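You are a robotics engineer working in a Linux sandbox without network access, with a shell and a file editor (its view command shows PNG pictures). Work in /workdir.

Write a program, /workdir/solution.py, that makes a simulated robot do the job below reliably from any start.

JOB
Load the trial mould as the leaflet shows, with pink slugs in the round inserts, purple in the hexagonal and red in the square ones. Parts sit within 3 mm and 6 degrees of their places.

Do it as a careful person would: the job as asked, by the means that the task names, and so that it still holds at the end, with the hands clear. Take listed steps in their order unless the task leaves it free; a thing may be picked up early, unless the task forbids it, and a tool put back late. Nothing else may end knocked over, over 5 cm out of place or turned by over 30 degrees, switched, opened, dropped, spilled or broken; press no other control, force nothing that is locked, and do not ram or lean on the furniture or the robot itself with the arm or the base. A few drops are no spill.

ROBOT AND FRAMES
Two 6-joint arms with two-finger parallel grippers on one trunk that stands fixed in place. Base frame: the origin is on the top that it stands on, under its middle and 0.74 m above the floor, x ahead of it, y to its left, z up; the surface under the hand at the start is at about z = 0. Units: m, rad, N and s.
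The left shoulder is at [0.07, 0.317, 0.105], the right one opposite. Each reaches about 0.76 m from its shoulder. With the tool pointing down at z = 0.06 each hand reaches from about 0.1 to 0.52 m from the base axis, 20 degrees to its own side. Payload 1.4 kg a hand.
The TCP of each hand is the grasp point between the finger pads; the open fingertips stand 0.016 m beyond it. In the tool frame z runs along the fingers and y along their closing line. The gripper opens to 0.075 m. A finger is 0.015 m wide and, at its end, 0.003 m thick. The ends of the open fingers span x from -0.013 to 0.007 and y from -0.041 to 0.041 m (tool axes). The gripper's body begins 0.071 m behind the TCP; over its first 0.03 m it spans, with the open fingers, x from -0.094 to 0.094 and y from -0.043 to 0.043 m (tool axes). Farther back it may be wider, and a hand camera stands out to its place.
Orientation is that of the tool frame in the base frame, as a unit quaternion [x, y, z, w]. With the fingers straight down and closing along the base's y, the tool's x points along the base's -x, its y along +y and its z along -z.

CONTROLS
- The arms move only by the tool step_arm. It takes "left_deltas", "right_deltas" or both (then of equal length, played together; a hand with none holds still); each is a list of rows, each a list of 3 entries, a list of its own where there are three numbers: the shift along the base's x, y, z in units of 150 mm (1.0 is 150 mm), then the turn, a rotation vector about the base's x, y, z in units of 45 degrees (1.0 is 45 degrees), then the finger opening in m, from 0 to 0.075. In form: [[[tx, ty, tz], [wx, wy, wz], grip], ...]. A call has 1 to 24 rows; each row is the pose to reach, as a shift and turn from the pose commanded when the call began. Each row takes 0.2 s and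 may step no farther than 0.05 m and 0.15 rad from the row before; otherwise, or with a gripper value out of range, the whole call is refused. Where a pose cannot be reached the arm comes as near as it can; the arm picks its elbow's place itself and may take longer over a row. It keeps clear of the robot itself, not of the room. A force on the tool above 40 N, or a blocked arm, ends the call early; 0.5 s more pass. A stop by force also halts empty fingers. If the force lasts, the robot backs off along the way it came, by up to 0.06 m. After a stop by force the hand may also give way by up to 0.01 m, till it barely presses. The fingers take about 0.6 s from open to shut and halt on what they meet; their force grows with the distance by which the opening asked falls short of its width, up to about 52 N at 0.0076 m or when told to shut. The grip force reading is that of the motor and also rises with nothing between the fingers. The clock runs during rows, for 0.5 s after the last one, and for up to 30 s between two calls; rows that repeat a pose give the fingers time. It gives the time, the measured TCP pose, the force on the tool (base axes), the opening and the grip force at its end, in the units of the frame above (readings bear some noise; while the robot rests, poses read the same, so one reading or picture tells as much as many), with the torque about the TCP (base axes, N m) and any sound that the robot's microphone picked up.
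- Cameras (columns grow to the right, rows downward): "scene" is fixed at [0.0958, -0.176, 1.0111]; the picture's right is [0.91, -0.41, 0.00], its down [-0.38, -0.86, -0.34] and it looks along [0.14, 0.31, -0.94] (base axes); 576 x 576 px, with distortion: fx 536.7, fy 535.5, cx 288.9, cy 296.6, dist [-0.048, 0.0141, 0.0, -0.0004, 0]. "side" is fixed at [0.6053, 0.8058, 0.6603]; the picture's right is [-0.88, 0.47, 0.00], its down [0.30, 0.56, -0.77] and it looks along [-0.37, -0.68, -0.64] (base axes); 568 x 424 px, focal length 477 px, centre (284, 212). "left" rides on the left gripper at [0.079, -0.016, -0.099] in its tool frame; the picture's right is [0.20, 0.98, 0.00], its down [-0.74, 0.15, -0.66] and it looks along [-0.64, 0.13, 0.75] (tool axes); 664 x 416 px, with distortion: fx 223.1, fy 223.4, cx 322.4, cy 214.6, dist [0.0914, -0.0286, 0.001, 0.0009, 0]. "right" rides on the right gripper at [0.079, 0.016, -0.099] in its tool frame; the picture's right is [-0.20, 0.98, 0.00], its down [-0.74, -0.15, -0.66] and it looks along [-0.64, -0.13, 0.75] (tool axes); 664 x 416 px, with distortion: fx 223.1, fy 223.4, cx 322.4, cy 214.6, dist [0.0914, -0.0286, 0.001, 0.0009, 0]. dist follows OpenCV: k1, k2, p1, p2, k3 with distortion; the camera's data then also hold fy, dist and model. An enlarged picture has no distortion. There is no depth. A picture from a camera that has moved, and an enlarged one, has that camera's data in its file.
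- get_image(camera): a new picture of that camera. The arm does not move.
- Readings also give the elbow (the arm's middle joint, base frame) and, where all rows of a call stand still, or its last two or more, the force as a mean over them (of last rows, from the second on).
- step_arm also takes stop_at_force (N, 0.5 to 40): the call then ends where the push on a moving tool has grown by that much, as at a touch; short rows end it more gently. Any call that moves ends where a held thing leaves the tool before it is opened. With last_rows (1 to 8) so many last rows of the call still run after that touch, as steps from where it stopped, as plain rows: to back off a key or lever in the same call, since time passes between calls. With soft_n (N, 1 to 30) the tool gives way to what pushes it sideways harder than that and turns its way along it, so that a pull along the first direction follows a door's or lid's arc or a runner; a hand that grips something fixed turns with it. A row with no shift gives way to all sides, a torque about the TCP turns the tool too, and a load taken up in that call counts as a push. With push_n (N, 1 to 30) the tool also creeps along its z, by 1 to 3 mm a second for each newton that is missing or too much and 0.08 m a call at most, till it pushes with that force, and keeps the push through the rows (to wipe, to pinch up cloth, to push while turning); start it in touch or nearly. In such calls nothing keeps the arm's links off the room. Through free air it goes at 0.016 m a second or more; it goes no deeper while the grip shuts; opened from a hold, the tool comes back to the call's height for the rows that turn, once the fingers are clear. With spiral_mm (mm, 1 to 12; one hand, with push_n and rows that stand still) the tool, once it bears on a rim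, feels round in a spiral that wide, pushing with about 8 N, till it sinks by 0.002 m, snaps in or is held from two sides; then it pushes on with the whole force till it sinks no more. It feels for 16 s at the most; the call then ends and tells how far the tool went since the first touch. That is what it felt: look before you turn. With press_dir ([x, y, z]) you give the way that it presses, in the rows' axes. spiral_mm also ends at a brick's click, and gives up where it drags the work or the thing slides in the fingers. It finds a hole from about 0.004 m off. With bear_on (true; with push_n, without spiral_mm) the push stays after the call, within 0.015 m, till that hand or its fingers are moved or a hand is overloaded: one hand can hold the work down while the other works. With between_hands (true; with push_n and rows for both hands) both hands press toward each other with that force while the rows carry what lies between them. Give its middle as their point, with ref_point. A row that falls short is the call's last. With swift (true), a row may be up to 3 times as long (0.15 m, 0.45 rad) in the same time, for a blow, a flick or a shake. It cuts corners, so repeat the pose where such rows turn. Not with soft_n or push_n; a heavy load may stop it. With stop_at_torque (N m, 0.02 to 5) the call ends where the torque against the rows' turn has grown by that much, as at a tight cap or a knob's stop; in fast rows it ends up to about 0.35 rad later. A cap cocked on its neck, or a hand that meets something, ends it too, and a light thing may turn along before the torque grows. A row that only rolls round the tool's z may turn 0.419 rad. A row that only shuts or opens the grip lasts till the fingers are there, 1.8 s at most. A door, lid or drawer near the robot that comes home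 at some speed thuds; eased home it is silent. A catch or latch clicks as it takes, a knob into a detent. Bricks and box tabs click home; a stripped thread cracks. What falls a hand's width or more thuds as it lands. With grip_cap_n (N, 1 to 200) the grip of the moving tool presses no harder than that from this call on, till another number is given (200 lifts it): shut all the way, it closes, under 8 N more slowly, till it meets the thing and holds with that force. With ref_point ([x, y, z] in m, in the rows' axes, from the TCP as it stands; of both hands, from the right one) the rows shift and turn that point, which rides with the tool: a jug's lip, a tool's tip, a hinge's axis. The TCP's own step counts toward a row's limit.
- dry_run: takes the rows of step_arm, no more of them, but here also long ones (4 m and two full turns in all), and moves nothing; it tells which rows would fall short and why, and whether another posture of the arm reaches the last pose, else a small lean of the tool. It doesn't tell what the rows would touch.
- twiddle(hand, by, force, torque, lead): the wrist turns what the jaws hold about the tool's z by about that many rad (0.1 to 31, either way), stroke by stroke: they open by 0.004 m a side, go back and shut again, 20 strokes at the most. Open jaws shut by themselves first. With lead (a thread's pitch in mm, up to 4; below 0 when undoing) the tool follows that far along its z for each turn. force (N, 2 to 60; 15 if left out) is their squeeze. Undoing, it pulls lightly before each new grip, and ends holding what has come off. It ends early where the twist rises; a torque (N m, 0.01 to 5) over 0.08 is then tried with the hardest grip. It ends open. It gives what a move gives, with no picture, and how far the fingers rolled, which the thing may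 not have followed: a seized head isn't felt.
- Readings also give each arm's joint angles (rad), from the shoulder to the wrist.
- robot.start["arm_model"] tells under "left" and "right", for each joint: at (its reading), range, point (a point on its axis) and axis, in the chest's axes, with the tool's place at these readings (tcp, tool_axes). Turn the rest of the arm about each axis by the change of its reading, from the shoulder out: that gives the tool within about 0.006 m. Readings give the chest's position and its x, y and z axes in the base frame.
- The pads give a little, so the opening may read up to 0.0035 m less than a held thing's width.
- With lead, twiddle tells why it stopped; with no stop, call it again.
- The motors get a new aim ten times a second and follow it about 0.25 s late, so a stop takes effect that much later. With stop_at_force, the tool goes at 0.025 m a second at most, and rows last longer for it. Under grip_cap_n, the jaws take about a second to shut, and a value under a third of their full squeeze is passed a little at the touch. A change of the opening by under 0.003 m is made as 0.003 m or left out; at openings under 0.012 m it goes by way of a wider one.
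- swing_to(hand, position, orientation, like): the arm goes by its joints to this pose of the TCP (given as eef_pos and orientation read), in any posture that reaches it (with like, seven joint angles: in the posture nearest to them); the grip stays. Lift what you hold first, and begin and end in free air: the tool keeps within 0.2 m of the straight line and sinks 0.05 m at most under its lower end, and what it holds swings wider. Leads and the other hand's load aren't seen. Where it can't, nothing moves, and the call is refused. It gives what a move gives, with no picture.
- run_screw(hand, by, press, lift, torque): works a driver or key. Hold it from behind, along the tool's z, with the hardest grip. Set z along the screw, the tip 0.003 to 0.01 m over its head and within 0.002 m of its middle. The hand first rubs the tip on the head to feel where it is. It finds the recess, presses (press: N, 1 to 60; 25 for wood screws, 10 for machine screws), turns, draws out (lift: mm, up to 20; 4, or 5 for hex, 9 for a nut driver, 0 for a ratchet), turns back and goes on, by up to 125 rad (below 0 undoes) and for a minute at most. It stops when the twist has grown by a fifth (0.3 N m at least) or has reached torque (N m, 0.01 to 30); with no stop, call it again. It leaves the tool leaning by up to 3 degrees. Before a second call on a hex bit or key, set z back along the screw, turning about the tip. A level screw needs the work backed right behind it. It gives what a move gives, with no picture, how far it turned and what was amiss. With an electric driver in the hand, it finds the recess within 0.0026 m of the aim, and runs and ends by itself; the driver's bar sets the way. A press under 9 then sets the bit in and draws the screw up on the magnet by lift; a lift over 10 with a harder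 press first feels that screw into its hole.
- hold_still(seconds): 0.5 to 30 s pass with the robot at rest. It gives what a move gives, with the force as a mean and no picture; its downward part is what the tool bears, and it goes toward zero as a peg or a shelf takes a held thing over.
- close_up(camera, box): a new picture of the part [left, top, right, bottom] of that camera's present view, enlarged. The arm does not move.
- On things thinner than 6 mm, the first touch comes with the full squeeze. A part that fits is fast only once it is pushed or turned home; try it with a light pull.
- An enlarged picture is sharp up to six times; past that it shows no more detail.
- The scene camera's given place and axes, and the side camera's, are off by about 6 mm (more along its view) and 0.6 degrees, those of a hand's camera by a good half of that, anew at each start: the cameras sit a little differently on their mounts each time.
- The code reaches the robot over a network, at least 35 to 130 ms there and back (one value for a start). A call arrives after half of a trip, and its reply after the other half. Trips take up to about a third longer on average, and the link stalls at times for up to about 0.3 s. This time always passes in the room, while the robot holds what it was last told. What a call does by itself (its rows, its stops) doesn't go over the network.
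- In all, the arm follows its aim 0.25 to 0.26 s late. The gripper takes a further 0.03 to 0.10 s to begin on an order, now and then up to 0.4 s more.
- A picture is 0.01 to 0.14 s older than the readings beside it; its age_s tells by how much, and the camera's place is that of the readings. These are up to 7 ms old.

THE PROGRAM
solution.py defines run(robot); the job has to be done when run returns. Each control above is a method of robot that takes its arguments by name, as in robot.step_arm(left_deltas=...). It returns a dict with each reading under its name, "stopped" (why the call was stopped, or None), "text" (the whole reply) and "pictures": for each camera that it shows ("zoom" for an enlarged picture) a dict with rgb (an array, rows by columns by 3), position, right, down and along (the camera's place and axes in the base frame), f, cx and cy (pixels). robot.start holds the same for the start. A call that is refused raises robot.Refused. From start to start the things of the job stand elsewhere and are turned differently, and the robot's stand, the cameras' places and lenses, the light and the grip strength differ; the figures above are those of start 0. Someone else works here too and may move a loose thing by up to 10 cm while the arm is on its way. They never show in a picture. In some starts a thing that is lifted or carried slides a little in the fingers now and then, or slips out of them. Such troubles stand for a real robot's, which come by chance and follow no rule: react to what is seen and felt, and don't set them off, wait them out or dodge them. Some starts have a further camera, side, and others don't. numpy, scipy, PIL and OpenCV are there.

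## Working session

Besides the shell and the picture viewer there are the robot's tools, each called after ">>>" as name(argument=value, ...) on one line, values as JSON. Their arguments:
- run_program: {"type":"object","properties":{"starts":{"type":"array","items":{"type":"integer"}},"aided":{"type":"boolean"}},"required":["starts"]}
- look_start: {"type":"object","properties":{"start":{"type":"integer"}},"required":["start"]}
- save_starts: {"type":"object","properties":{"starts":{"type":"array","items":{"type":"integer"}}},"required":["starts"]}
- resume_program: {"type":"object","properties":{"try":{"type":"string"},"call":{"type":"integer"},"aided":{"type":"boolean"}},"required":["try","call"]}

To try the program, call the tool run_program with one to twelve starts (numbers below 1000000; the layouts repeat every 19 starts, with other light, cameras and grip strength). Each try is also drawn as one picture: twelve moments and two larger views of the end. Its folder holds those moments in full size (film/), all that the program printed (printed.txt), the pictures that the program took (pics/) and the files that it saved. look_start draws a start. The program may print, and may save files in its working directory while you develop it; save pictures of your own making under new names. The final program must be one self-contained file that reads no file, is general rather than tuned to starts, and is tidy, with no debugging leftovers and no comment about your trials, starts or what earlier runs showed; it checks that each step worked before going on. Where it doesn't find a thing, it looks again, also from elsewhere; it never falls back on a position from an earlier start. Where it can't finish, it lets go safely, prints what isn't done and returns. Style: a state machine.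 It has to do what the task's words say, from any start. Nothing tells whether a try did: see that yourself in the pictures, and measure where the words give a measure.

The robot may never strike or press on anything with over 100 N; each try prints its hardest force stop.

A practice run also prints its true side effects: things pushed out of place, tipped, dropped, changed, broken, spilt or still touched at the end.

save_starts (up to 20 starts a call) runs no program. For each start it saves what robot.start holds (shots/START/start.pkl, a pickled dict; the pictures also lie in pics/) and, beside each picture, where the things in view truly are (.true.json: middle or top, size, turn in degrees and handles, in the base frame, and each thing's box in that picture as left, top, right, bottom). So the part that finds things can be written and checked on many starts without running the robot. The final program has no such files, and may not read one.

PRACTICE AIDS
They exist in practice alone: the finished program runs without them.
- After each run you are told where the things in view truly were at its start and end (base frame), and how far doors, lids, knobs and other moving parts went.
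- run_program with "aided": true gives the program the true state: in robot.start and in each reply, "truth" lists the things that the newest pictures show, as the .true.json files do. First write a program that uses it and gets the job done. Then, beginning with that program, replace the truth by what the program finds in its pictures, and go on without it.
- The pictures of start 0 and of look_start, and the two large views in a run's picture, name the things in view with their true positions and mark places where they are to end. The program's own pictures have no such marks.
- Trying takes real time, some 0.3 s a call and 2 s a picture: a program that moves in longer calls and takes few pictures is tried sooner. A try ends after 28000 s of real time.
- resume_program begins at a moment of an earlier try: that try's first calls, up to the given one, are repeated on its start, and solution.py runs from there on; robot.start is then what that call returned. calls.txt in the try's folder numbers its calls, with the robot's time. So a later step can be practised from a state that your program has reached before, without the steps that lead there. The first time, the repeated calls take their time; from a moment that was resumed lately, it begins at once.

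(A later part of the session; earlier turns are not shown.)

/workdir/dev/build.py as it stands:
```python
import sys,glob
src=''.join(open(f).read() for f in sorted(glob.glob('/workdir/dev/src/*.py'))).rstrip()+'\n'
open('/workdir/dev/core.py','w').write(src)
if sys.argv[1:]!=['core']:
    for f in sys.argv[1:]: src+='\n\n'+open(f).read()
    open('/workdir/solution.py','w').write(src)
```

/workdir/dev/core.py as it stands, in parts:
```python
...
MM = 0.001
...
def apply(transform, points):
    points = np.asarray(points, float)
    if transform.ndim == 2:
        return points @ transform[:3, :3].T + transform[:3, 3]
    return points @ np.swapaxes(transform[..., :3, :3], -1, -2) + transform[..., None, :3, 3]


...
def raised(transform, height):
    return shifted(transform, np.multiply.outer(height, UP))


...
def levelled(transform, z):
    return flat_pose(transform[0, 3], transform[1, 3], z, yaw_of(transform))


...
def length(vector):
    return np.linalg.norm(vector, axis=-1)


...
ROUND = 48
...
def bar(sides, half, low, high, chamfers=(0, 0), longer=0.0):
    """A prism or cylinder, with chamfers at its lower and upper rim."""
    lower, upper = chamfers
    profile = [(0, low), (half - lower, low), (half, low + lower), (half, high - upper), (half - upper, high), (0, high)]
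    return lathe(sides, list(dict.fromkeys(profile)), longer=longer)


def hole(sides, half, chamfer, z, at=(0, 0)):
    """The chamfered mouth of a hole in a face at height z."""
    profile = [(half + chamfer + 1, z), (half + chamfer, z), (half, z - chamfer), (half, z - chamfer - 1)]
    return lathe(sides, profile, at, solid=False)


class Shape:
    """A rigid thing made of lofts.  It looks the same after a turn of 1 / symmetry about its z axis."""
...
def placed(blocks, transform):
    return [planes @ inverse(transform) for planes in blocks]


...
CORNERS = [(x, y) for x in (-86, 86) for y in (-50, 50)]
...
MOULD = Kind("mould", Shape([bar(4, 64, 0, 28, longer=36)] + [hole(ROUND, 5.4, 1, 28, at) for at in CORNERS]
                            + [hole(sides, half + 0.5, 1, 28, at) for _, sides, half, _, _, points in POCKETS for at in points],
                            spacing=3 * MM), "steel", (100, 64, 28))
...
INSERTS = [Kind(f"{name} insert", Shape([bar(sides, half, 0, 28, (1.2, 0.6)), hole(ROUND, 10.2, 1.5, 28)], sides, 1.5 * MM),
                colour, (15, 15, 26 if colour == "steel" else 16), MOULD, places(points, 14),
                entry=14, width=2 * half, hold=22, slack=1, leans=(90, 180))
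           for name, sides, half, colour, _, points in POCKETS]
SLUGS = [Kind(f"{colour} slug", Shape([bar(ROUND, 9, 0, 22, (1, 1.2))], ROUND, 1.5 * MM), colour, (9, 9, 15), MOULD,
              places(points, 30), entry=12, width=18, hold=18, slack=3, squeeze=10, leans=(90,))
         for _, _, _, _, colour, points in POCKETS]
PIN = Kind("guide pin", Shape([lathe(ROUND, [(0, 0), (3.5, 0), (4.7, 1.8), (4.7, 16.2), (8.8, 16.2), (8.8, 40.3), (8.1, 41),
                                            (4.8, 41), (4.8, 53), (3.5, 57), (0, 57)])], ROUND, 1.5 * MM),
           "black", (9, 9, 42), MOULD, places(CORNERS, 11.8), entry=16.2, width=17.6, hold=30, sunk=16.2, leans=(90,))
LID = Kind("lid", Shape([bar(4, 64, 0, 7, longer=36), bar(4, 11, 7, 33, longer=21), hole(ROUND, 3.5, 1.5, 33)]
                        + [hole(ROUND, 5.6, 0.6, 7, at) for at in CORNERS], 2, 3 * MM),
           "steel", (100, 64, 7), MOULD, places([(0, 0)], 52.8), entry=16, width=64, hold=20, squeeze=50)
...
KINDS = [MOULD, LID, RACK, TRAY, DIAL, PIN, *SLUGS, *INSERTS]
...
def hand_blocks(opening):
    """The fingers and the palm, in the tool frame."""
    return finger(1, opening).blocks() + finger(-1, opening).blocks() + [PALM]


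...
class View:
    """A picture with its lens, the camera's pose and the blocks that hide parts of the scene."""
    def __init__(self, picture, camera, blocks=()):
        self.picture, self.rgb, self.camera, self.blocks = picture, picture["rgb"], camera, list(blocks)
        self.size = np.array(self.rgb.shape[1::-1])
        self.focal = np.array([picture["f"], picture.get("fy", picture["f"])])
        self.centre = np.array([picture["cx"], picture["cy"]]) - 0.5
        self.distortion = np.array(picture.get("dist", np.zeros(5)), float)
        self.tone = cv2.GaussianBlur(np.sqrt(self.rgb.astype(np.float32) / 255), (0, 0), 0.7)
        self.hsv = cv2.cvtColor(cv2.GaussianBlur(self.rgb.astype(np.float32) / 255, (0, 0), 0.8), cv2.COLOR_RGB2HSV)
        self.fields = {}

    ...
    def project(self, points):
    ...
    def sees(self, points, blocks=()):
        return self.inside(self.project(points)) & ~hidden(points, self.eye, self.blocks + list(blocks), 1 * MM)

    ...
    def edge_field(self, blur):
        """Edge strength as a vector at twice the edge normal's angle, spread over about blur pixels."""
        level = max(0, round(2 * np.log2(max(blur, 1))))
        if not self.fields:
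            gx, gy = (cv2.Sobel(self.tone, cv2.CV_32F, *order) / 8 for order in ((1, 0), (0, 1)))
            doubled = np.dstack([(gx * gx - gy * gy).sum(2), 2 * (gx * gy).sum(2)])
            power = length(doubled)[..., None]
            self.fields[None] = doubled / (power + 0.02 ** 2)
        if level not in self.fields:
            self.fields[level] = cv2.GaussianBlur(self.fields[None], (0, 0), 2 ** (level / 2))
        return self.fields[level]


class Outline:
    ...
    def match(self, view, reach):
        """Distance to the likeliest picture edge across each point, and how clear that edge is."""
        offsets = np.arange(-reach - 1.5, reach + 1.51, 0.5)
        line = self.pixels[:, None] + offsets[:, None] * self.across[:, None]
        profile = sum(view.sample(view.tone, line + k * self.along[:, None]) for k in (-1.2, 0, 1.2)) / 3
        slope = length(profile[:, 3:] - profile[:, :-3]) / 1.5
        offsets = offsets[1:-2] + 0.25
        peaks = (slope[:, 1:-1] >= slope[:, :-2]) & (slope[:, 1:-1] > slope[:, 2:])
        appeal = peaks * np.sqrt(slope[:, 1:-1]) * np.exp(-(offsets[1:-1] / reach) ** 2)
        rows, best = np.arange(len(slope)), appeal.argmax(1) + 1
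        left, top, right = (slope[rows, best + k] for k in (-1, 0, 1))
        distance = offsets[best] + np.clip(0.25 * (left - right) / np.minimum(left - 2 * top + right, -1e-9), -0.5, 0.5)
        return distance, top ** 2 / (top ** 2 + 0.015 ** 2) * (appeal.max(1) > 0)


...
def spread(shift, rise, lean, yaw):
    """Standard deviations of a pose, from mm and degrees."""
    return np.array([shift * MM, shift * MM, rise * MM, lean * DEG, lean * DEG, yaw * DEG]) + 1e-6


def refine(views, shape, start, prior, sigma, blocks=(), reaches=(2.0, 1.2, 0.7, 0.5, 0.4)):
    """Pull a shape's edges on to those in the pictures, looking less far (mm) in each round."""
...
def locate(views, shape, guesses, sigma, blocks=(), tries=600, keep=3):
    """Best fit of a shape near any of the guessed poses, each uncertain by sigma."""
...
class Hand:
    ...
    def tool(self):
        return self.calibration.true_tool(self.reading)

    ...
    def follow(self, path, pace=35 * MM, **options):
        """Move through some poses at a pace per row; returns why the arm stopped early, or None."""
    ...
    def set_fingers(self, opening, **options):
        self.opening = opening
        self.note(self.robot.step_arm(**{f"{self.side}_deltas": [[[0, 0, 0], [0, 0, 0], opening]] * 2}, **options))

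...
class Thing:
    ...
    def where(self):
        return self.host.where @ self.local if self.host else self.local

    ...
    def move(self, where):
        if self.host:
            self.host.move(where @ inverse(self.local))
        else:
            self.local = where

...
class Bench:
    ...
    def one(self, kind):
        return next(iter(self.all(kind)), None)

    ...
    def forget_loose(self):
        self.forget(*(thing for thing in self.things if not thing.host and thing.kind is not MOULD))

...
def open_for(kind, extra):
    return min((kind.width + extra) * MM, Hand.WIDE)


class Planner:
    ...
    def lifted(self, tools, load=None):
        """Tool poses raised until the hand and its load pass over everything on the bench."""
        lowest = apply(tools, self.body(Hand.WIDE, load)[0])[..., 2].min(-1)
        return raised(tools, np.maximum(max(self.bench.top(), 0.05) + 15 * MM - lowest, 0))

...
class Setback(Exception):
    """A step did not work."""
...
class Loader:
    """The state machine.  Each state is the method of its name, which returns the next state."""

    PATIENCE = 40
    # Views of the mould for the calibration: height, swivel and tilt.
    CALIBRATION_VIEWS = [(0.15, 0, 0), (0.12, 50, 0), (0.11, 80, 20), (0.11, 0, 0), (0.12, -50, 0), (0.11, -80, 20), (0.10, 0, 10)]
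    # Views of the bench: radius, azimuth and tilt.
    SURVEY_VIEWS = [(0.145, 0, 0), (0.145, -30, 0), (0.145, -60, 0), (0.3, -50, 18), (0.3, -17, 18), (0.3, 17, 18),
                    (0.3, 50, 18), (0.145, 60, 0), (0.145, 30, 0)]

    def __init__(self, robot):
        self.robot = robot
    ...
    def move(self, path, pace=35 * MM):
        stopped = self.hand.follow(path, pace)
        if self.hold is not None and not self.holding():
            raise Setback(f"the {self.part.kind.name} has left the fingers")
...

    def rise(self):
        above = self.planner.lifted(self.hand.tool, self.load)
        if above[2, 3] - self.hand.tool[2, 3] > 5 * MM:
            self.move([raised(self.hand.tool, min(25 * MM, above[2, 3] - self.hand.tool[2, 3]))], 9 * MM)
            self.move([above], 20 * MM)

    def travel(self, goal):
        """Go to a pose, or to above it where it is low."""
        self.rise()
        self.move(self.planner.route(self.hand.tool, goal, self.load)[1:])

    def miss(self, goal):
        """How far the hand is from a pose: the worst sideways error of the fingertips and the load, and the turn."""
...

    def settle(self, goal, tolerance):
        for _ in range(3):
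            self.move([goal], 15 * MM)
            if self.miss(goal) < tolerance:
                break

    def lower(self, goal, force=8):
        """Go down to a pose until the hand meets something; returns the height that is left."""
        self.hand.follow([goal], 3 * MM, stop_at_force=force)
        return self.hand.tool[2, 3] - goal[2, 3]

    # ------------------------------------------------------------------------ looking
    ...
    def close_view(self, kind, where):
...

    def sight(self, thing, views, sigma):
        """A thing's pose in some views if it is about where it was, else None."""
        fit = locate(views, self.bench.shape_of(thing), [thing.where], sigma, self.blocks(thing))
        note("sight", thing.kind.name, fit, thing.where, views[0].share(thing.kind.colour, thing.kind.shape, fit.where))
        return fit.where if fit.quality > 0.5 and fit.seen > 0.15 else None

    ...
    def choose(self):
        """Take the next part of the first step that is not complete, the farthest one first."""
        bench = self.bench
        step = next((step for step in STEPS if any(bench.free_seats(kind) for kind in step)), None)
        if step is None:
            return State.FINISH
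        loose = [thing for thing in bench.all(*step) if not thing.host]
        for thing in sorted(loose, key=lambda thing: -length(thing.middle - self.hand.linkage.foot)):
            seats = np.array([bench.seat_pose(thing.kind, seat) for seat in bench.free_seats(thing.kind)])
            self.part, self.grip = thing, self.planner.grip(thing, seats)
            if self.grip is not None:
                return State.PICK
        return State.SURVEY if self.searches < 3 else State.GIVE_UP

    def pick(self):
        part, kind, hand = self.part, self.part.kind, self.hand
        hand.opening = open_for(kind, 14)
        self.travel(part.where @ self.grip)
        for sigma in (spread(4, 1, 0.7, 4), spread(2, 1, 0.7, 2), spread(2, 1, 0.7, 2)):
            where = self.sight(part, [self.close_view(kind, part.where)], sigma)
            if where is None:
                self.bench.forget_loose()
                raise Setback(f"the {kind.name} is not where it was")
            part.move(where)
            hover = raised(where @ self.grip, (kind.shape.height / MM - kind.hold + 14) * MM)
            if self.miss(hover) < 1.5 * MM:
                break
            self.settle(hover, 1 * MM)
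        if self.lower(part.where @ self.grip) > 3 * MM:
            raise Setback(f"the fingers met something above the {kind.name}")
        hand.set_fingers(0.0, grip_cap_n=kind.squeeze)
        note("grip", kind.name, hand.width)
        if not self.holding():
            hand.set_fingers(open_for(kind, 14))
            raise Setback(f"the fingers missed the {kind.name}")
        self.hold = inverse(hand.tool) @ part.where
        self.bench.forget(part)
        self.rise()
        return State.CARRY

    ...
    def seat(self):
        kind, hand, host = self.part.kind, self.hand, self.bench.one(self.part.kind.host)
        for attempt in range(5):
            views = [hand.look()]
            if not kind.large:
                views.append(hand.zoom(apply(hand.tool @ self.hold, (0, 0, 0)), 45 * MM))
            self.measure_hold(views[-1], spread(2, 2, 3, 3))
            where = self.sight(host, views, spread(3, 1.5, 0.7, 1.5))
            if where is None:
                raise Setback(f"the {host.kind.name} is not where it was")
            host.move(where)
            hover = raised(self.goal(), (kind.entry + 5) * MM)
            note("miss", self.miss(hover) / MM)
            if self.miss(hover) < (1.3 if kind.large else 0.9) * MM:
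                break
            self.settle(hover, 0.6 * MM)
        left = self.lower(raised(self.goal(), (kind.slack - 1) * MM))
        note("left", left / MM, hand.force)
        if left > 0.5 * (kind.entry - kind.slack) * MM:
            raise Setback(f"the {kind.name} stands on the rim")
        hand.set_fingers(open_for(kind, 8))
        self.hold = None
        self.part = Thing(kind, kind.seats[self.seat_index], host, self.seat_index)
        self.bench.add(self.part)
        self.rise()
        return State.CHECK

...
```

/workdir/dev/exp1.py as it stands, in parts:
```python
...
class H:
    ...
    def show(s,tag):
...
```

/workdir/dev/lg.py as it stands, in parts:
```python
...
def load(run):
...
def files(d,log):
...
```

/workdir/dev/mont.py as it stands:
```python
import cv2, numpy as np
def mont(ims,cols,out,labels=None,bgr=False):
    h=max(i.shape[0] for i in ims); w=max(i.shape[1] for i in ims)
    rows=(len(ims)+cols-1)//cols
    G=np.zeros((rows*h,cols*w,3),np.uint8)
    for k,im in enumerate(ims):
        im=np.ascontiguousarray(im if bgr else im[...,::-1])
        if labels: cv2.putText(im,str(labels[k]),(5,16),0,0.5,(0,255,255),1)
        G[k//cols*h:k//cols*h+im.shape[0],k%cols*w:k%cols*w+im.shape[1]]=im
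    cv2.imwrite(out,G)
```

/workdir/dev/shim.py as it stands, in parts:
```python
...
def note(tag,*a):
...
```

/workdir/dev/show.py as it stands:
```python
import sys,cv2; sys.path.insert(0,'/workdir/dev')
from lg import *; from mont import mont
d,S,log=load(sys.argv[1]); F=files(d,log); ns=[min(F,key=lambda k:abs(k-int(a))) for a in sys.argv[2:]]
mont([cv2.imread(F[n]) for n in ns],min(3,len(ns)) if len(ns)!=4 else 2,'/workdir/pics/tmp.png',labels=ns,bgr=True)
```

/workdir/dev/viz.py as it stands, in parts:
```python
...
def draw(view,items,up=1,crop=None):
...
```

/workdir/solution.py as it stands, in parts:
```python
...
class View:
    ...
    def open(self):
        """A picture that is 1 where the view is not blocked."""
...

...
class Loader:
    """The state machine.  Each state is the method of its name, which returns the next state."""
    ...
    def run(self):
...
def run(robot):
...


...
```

```bash
cd /workdir && cat > dev/replay.py <<'E'
"""Replay a logged run through a solution module."""
import sys,cv2,importlib.util,pickle,numpy as np
sys.path.insert(0,'/workdir/dev')
from lg import load,files
class End(BaseException): pass
class Fake:
    class Refused(Exception): pass
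    def __init__(s,run,upto=None):
        s.d,s.start,s.calls=load(run); s.F=files(s.d,s.calls); s.log=[]; s.upto=upto or len(s.calls)
        for c,p in s.start['pictures'].items(): p['rgb']=cv2.imread(f'{s.d}/pics/000_{c}.png')[...,::-1].copy()
    def picture(s,n):
        p=dict(list(s.calls[n-1][2]['pictures'].values())[0]); p['rgb']=cv2.imread(s.F[n])[...,::-1].copy(); p['n']=n; return p
    def __getattr__(s,name):
        def f(**kw):
            n=len(s.log)+1
            if n>s.upto: raise End
            nm,_,r=s.calls[n-1]
            if nm!=name: print('DIVERGED at',n,nm,name); raise End
            s.log.append(None)
            if isinstance(r,str): raise s.Refused(r)
            if r.get('pictures'): r=dict(r,pictures={list(r['pictures'])[0]:s.picture(n)})
            return r
        return f
def module(path):
    sp=importlib.util.spec_from_file_location('sol',path); m=importlib.util.module_from_spec(sp); sys.modules['sol']=m; sp.loader.exec_module(m); return m
E
cat > dev/l1.py <<'E'
from replay import *
import time,cProfile,pstats,io,contextlib
r=Fake('011',735); m=module(r.d+'/solution.py'); m._R[0]=r; E=[]
lo=m.locate
L=m.Loader(r)
def loc(views,shape,guesses,sigma,blocks=(),**k):
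    f=lo(views,shape,guesses,sigma,blocks,**k); fr=sys._getframe(1)
    if fr.f_code.co_name in('sight','measure_hold'):
        kind=(fr.f_locals.get('kind') or fr.f_locals['thing'].kind).name
        E.append(dict(tag=fr.f_code.co_name,kind=kind,views=[(v.picture['n'],v.camera) for v in views],tool=L.hand.tool,width=L.hand.width,where=f.where,hold=L.hold,
                      part=L.part.kind.name,things=[(t.kind.name,t.local,bool(t.host)) for t in L.bench.things]))
    return f
m.locate=loc
pr=cProfile.Profile(); pr.enable()
with contextlib.redirect_stdout(io.StringIO()):
    try: L.run()
    except End: pass
pr.disable(); print(len(r.log)); pstats.Stats(pr).sort_stats('cumtime').print_stats(28)
pickle.dump(E,open('dev/ev011.pkl','wb'))
E
python dev/l1.py | cut -c1-150
```

```text
735
         7335058 function calls (7319527 primitive calls) in 73.608 seconds

   Ordered by: cumulative time
   List reduced from 549 to 28 due to restriction <28>

   ncalls  tottime  percall  cumtime  percall filename:lineno(function)
        1    0.001    0.001   73.609   73.609 /workdir/runs/011_start1/solution.py:1084(run)
      125    0.004    0.000   73.607    0.589 /workdir/runs/011_start1/solution.py:1378(g)
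      302    0.013    0.000   43.603    0.144 /workdir/dev/l1.py:6(loc)
      302    0.297    0.001   43.503    0.144 /workdir/runs/011_start1/solution.py:514(locate)
       29    0.007    0.000   36.744    1.267 /workdir/runs/011_start1/solution.py:1298(seat)
      142    0.004    0.000   34.042    0.240 /workdir/runs/011_start1/solution.py:1152(sight)
      324    0.430    0.001   26.580    0.082 /workdir/runs/011_start1/solution.py:484(refine)
     4879   13.142    0.003   26.087    0.005 /workdir/runs/011_start1/solution.py:216(hidden)
     2353    0.453    0.000   25.039    0.011 /workdir/runs/011_start1/solution.py:429(__init__)
   344983   21.707    0.000   21.707    0.000 {method 'reduce' of 'numpy.ufunc' objects}
     2353    0.031    0.000   16.265    0.007 /workdir/runs/011_start1/solution.py:375(sees)
        1    0.001    0.001   14.427   14.427 /workdir/runs/011_start1/solution.py:1235(survey)
        9    0.006    0.001   14.087    1.565 /workdir/runs/011_start1/solution.py:1164(scan)
     1136    1.908    0.002   13.575    0.012 /workdir/runs/011_start1/solution.py:446(support)
   129746    0.092    0.000    7.226    0.000 {method 'max' of 'numpy.ndarray' objects}
     1136    0.810    0.001    7.141    0.006 /workdir/runs/011_start1/solution.py:413(edge_field)
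       41    0.307    0.007    6.781    0.165 /workdir/runs/011_start1/solution.py:778(leads)
      111    0.002    0.000    6.724    0.061 /workdir/runs/011_start1/solution.py:1179(measure_hold)
       17    0.003    0.000    6.657    0.392 /workdir/runs/011_start1/solution.py:1258(pick)
    96053    0.060    0.000    6.299    0.000 {method 'min' of 'numpy.ndarray' objects}
       35    0.001    0.000    5.711    0.163 /workdir/runs/011_start1/solution.py:1158(recognise)
      177    0.074    0.000    5.648    0.032 /workdir/runs/011_start1/solution.py:406(share)
        1    0.001    0.001    5.388    5.388 /workdir/runs/011_start1/solution.py:1212(calibrate)
      173    0.030    0.000    5.064    0.029 /workdir/runs/011_start1/solution.py:394(open)
       30    0.001    0.000    4.399    0.147 /workdir/runs/011_start1/solution.py:1284(carry)
```

```bash
cd /workdir && cat > dev/bias.py <<'E'
from viz import *
from replay import Fake
K={k.name:k for k in KINDS}
def cases(run,kinds,limit=25):
    r=Fake(run); E=pickle.load(open(f'dev/ev{run}.pkl','rb')); out={k:[] for k in kinds}
    for e in E:
        if e['tag']!='sight' or e['kind']!='mould' or len(e['views'])<2: continue
        n,cam=e['views'][1]; v=None; M=e['where']
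        seated=[(K[a],M@l) for a,l,h in e['things'] if h]
        for k,w in seated:
            if k.name not in kinds or len(out[k.name])>=limit: continue
            v=v or View(r.picture(n),cam,placed(hand_blocks(e['width']),e['tool'])+placed(K[e['part']].shape.blocks,e['tool']@e['hold']))
            if not v.sees(apply(w,k.shape.points[::5])).mean()>.9: continue
            bl=placed(MOULD.shape.blocks,M)+[b for k2,w2 in seated if w2 is not w for b in placed(k2.shape.blocks,w2)]
            out[k.name].append((v,w,bl))
    return out
def measure(shape,cs,sig=spread(3,30,.5,1)):
    R=[]
    for v,w,bl in cs:
        f=locate([v],shape,[w],spread(1.5,1.5,.5,1),bl,tries=200); f=refine([v],shape,f.where,f.where,spread(30,30,.5,1),bl,(.7,.5,.4,.4,.4,.4))
        R.append([*(f.where[:3,3]-w[:3,3])/MM,f.quality,f.seen])
    return np.array(R)
if __name__=='__main__':
    C=cases('011',[k.name for k in INSERTS+SLUGS+[PIN]])
    for n,cs in C.items():
        if cs: R=measure(K[n].shape,cs); print(n,len(cs),np.median(R,0),R.std(0))
    ims=[]
    for n,cs in C.items():
        if cs:
            v,w,bl=cs[len(cs)//2]; f=locate([v],K[n].shape,[w],spread(1.5,.1,.5,1),bl); im=draw(v,[(K[n].shape,f.where,bl)],up=2); c=(v.project(apply(w,K[n].shape.middle))*2).astype(int)
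            x0,y0=np.clip(c-230,0,np.array([1328,832])-460); ims.append(im[y0:y0+460,x0:x0+460])
    mont(ims,4,'pics/tmp.png')
E
python dev/bias.py
```

```text
round insert 25 [-0.04  0.12  0.08  0.81  0.53] [0.13 0.19 0.25 0.02 0.06]
hexagonal insert 24 [-0.09 -0.12  0.09  0.75  0.57] [0.29 0.16 0.26 0.04 0.12]
square insert 25 [-0.18 -0.2  -0.09  0.8   0.44] [0.15 0.21 0.15 0.03 0.04]
pink slug 25 [-1.23 -0.18  1.22  0.8   0.51] [0.73 0.34 0.29 0.02 0.04]
purple slug 13 [ 0.14  0.48 -1.14  0.82  0.46] [0.29 0.29 0.32 0.04 0.07]
red slug 25 [-0.51  0.64  0.    0.78  0.5 ] [0.53 0.54 0.76 0.08 0.03]
```

View /workdir/pics/tmp.png

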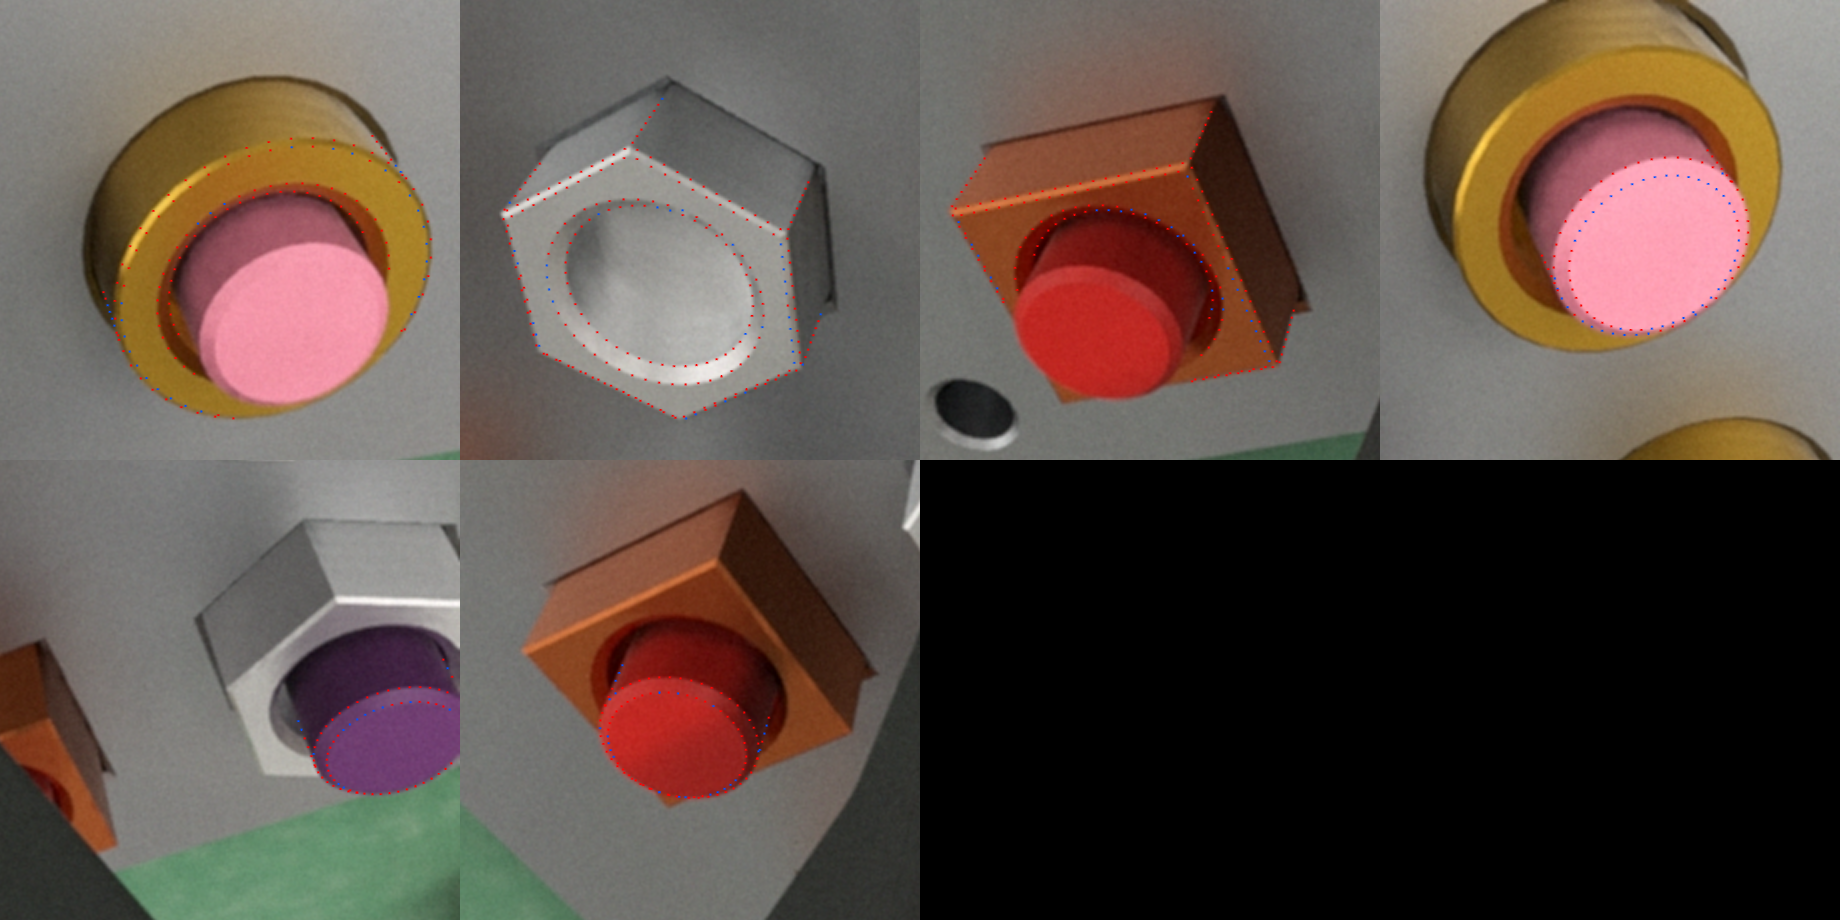

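```bash
cd /workdir && cat > dev/l1.py <<'E'
from bias import *
import core
C=cases('011',[k.name for k in INSERTS[:2]+SLUGS],12)
for g in (0.5,1,1.5):
  for ch in (1.2,0.9):
    sh=Shape([bar(ROUND,9,0,22,(1,ch))],ROUND,1.5*MM); line=''
    for n,cs in C.items():
        if 'insert' in n and ch!=1.2: continue
        for v,w,bl in cs: v.tone=cv2.GaussianBlur((v.rgb.astype(np.float32)/255)**g,(0,0),0.7); v.fields={}
        R=measure(sh if 'slug' in n else K[n].shape,cs); line+=' %s z%.2f±%.2f q%.2f'%(n[:3],np.median(R[:,2]),R[:,2].std(),R[:,3].mean())
    print(g,ch,line)
r=Fake('011'); E=pickle.load(open('dev/ev011.pkl','rb'))
V=[(View(r.picture(e['views'][0][0]),e['views'][0][1],placed(hand_blocks(e['width']),e['tool'])),e['where']) for e in E if e['kind']=='lid'][:5]
def lid(t=7,h=26,hl=32,hw=11,rh=5.6,ch=.6,r2=3.5,c2=1.5): return Shape([bar(4,64,0,t,longer=36),bar(4,hw,t,t+h,longer=hl-hw),hole(ROUND,r2,c2,t+h)]+[hole(ROUND,rh,ch,t,at) for at in CORNERS],2,3*MM)
def sc(**k):
    sh=lid(**k); F=[locate([v],sh,[raised(w,(7-k.get('t',7))*MM)],spread(1,2,1,1),tries=200) for v,w in V]; return '%.3f/%.1f'%(np.mean([f.quality for f in F]),F[2].where[2,3]/MM)
for key,vals in dict(t=(5,6,7,8,9),h=(24,25,26,27,28),hl=(31,32,33),hw=(10,11,12),rh=(5.3,5.6,5.9,6.2),ch=(.1,.6,1),r2=(3,3.5,4),c2=(.1,.5,1,1.5)).items(): print(key,[(x,sc(**{key:x})) for x in vals])
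v,w=V[4]; im=draw(v,[(LID.shape,w)],up=3); cv2.imwrite('pics/tmp.png',im[:760,:,::-1])
E
python dev/l1.py
```

```text
0.5 1.2  rou z0.01±0.15 q0.82 hex z0.12±0.19 q0.76 pin z0.94±0.28 q0.80 pur z-1.10±0.32 q0.81 red z-0.00±0.65 q0.73
0.5 0.9  pin z0.68±0.29 q0.77 pur z-1.43±0.39 q0.76 red z-0.29±0.70 q0.67
1 1.2  rou z0.30±0.17 q0.84 hex z0.06±0.17 q0.79 pin z0.39±0.20 q0.79 pur z-0.84±0.26 q0.82 red z0.12±0.52 q0.76
1 0.9  pin z0.05±0.21 q0.75 pur z-1.13±0.30 q0.76 red z-0.27±0.54 q0.69
1.5 1.2  rou z0.49±0.18 q0.84 hex z0.01±0.18 q0.79 pin z-0.03±0.16 q0.78 pur z-0.65±0.20 q0.80 red z0.20±0.32 q0.77
1.5 0.9  pin z-0.47±0.18 q0.74 pur z-0.94±0.25 q0.75 red z-0.12±0.38 q0.71
t [(5, '0.658/7.4'), (6, '0.677/6.4'), (7, '0.721/5.4'), (8, '0.710/4.4'), (9, '0.672/3.4')]
h [(24, '0.663/5.4'), (25, '0.726/5.5'), (26, '0.721/5.4'), (27, '0.649/5.4'), (28, '0.642/5.4')]
hl [(31, '0.717/5.4'), (32, '0.721/5.4'), (33, '0.688/5.4')]
hw [(10, '0.754/5.4'), (11, '0.721/5.4'), (12, '0.639/5.4')]
rh [(5.3, '0.737/5.4'), (5.6, '0.721/5.4'), (5.9, '0.699/5.4'), (6.2, '0.683/5.4')]
ch [(0.1, '0.738/5.4'), (0.6, '0.721/5.4'), (1, '0.706/5.4')]
r2 [(3, '0.725/5.4'), (3.5, '0.721/5.4'), (4, '0.717/5.4')]
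c2 [(0.1, '0.721/5.4'), (0.5, '0.723/5.4'), (1, '0.723/5.4'), (1.5, '0.721/5.4')]
```

View /workdir/pics/tmp.png

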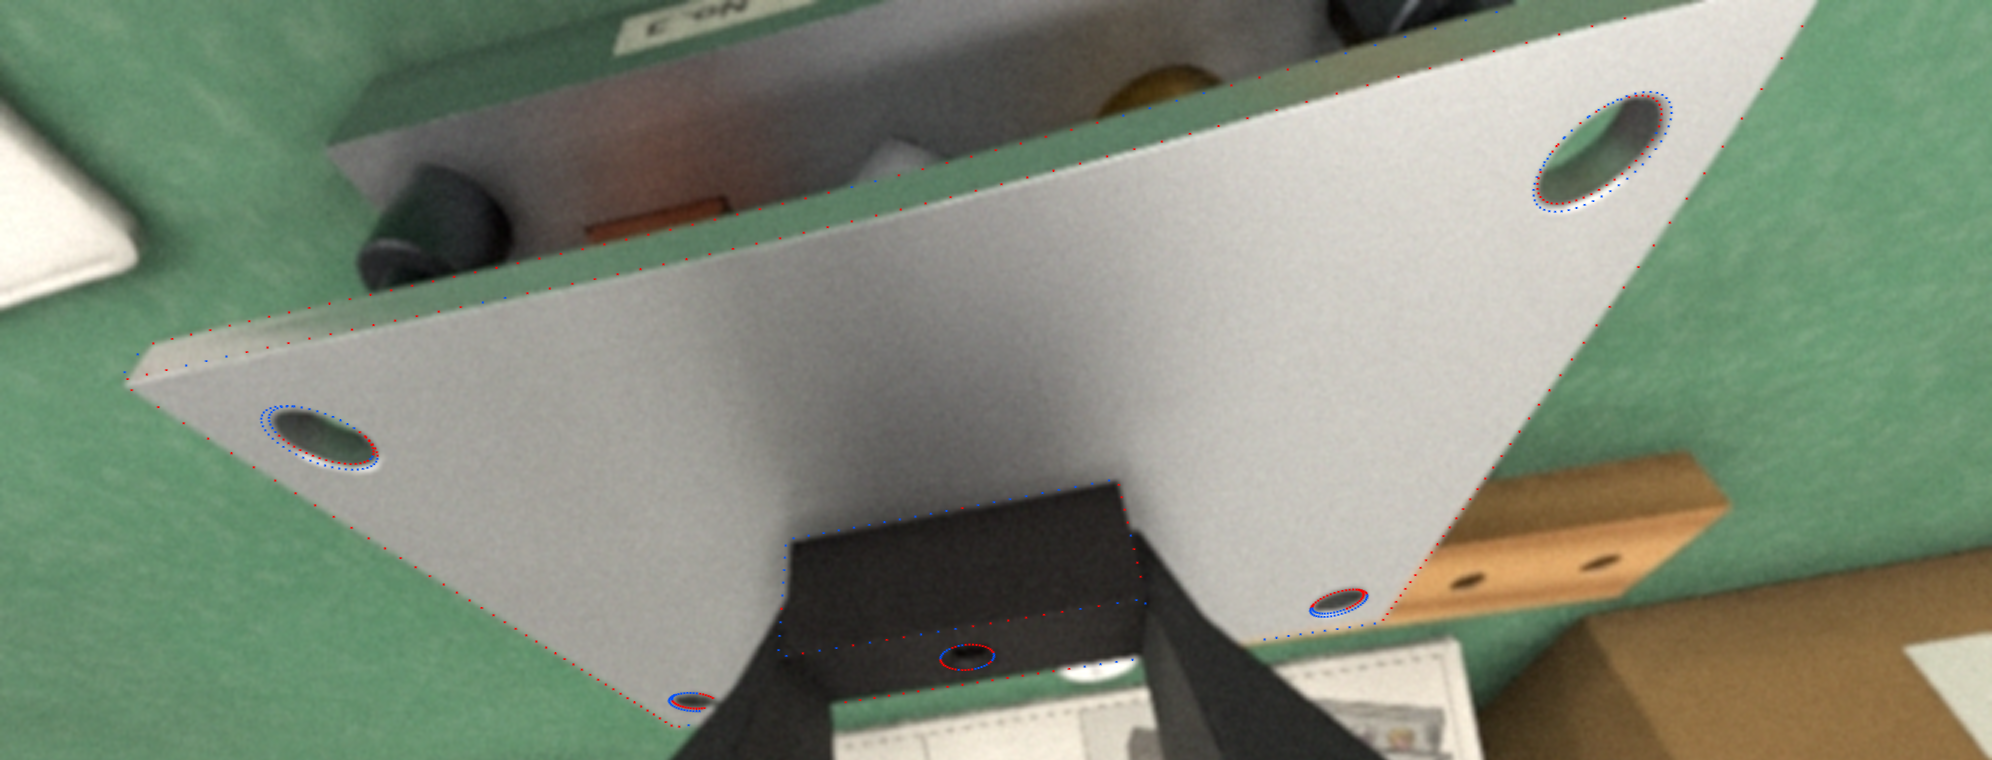

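```bash
cd /workdir && cat > dev/ed.py <<'E'
import glob
def sub(old,new,count=1):
    hits=[f for f in sorted(glob.glob('/workdir/dev/src/*.py')) if old in open(f).read()]
    assert len(hits)==1,(len(hits),old[:70])
    s=open(hits[0]).read(); assert count==0 or s.count(old)==count,(s.count(old),old[:70])
    open(hits[0],'w').write(s.replace(old,new))
def between(a,b,new):
    hits=[f for f in sorted(glob.glob('/workdir/dev/src/*.py')) if a in open(f).read()]
    assert len(hits)==1,(len(hits),a)
    s=open(hits[0]).read(); i=s.index(a); j=s.index(b,i+len(a))
    open(hits[0],'w').write(s[:i]+new+s[j:])
E
cd dev && python - <<'E'
from ed import *
sub("self.tone = cv2.GaussianBlur(np.sqrt(self.rgb.astype(np.float32) / 255), (0, 0), 0.7)","self.tone = cv2.GaussianBlur(self.rgb.astype(np.float32) / 255, (0, 0), 0.7)")
sub("self.hsv = cv2.cvtColor(cv2.GaussianBlur(self.rgb.astype(np.float32) / 255, (0, 0), 0.8), cv2.COLOR_RGB2HSV)","self.hsv = cv2.cvtColor(self.tone, cv2.COLOR_RGB2HSV)")
sub("cv2.Sobel(self.tone, cv2.CV_32F","cv2.Sobel(np.sqrt(self.tone), cv2.CV_32F")
sub("        slope = length(profile[:, 3:] - profile[:, :-3]) / 1.5\n","        slope = length((profile[:, 3:] - profile[:, :-3]) / np.sqrt(profile.mean(1, keepdims=True) + 0.01)) / 3\n")
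sub('''bar(4, 64, 0, 7, longer=36), bar(4, 11, 7, 33, longer=21), hole(ROUND, 3.5, 1.5, 33)]
                        + [hole(ROUND, 5.6, 0.6, 7, at) for at in CORNERS]''','''bar(4, 64, 0, 7.5, longer=36), bar(4, 10, 7.5, 33, longer=22), hole(ROUND, 3.5, 1, 33)]
                        + [hole(ROUND, 5.4, 0.8, 7.5, at) for at in CORNERS]''')
between("    def rise(self):","    def travel(",'''    def rise(self):
        """Lift the hand straight up, gently at first, until it is clear of everything."""
        height = self.planner.lifted(self.hand.tool, self.load)[2, 3] - self.hand.tool[2, 3]
        if height > 5 * MM:
            self.move(raised(self.hand.tool, np.array([*(step for step in np.array([5, 12, 22]) * MM if step < height), height])), 22 * MM)

''')
between("    def settle(self","    # ----",'''    def settle(self, goal, tolerance):
        for _ in range(3):
            if self.miss(goal) > tolerance:
                self.move([goal], 15 * MM)

    def lower(self, goal, force=8):
        """Go down to a pose until the hand meets something; returns the height that is left."""
        self.hand.follow([goal], 3 * MM, stop_at_force=force)
        return self.hand.tool[2, 3] - goal[2, 3]

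''')
sub("fit.seen > 0.15 else None","fit.seen > 0.05 else None")
between("        for sigma in (spread(4, 1, 0.7, 4)","        if self.lower(part",'''        for _ in range(4):
            where = self.sight(part, [self.close_view(kind, part.where)], spread(4, 3, 1, 4))
            if where is None:
                self.bench.forget_loose()
                raise Setback(f"the {kind.name} is not where it was")
            part.move(where)
            hover = raised(where @ self.grip, (kind.shape.height / MM - kind.hold + 14) * MM)
            near = self.miss(hover) < 4 * MM
            self.settle(hover, (1.2 if near else 4) * MM)
            if near:
                break
''')
between('''            note("miss"''','''        hand.set_fingers(open_for(kind, 8))''','''            note("miss", self.miss(hover) / MM)
            near = self.miss(hover) < 2.5 * MM
            self.settle(hover, (1.2 if kind.large else 0.7 if near else 2) * MM)
            if near:
                break
        goal = raised(self.goal(), (kind.slack - 1) * MM)
        left = self.lower(goal)
        note("left", left / MM, hand.force, self.miss(raised(goal, left)) / MM)
        if 3 * MM < left < (kind.entry - kind.slack) * MM:
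            left = self.lower(raised(hand.tool, -left), 12)
            note("left2", left / MM, hand.force)
        if left > (kind.entry - kind.slack - 3) * MM:
            raise Setback(f"the {kind.name} stands on the rim")
''')
sub('''        bench = self.bench
        step = next(''','''        bench = self.bench
        bench.one(MOULD).move(levelled(bench.one(MOULD).where, 0))
        step = next(''')
sub("PATIENCE = 40","PATIENCE = 8")
E
cd .. && python dev/build.py dev/shim.py
```

```text
(no output)
```

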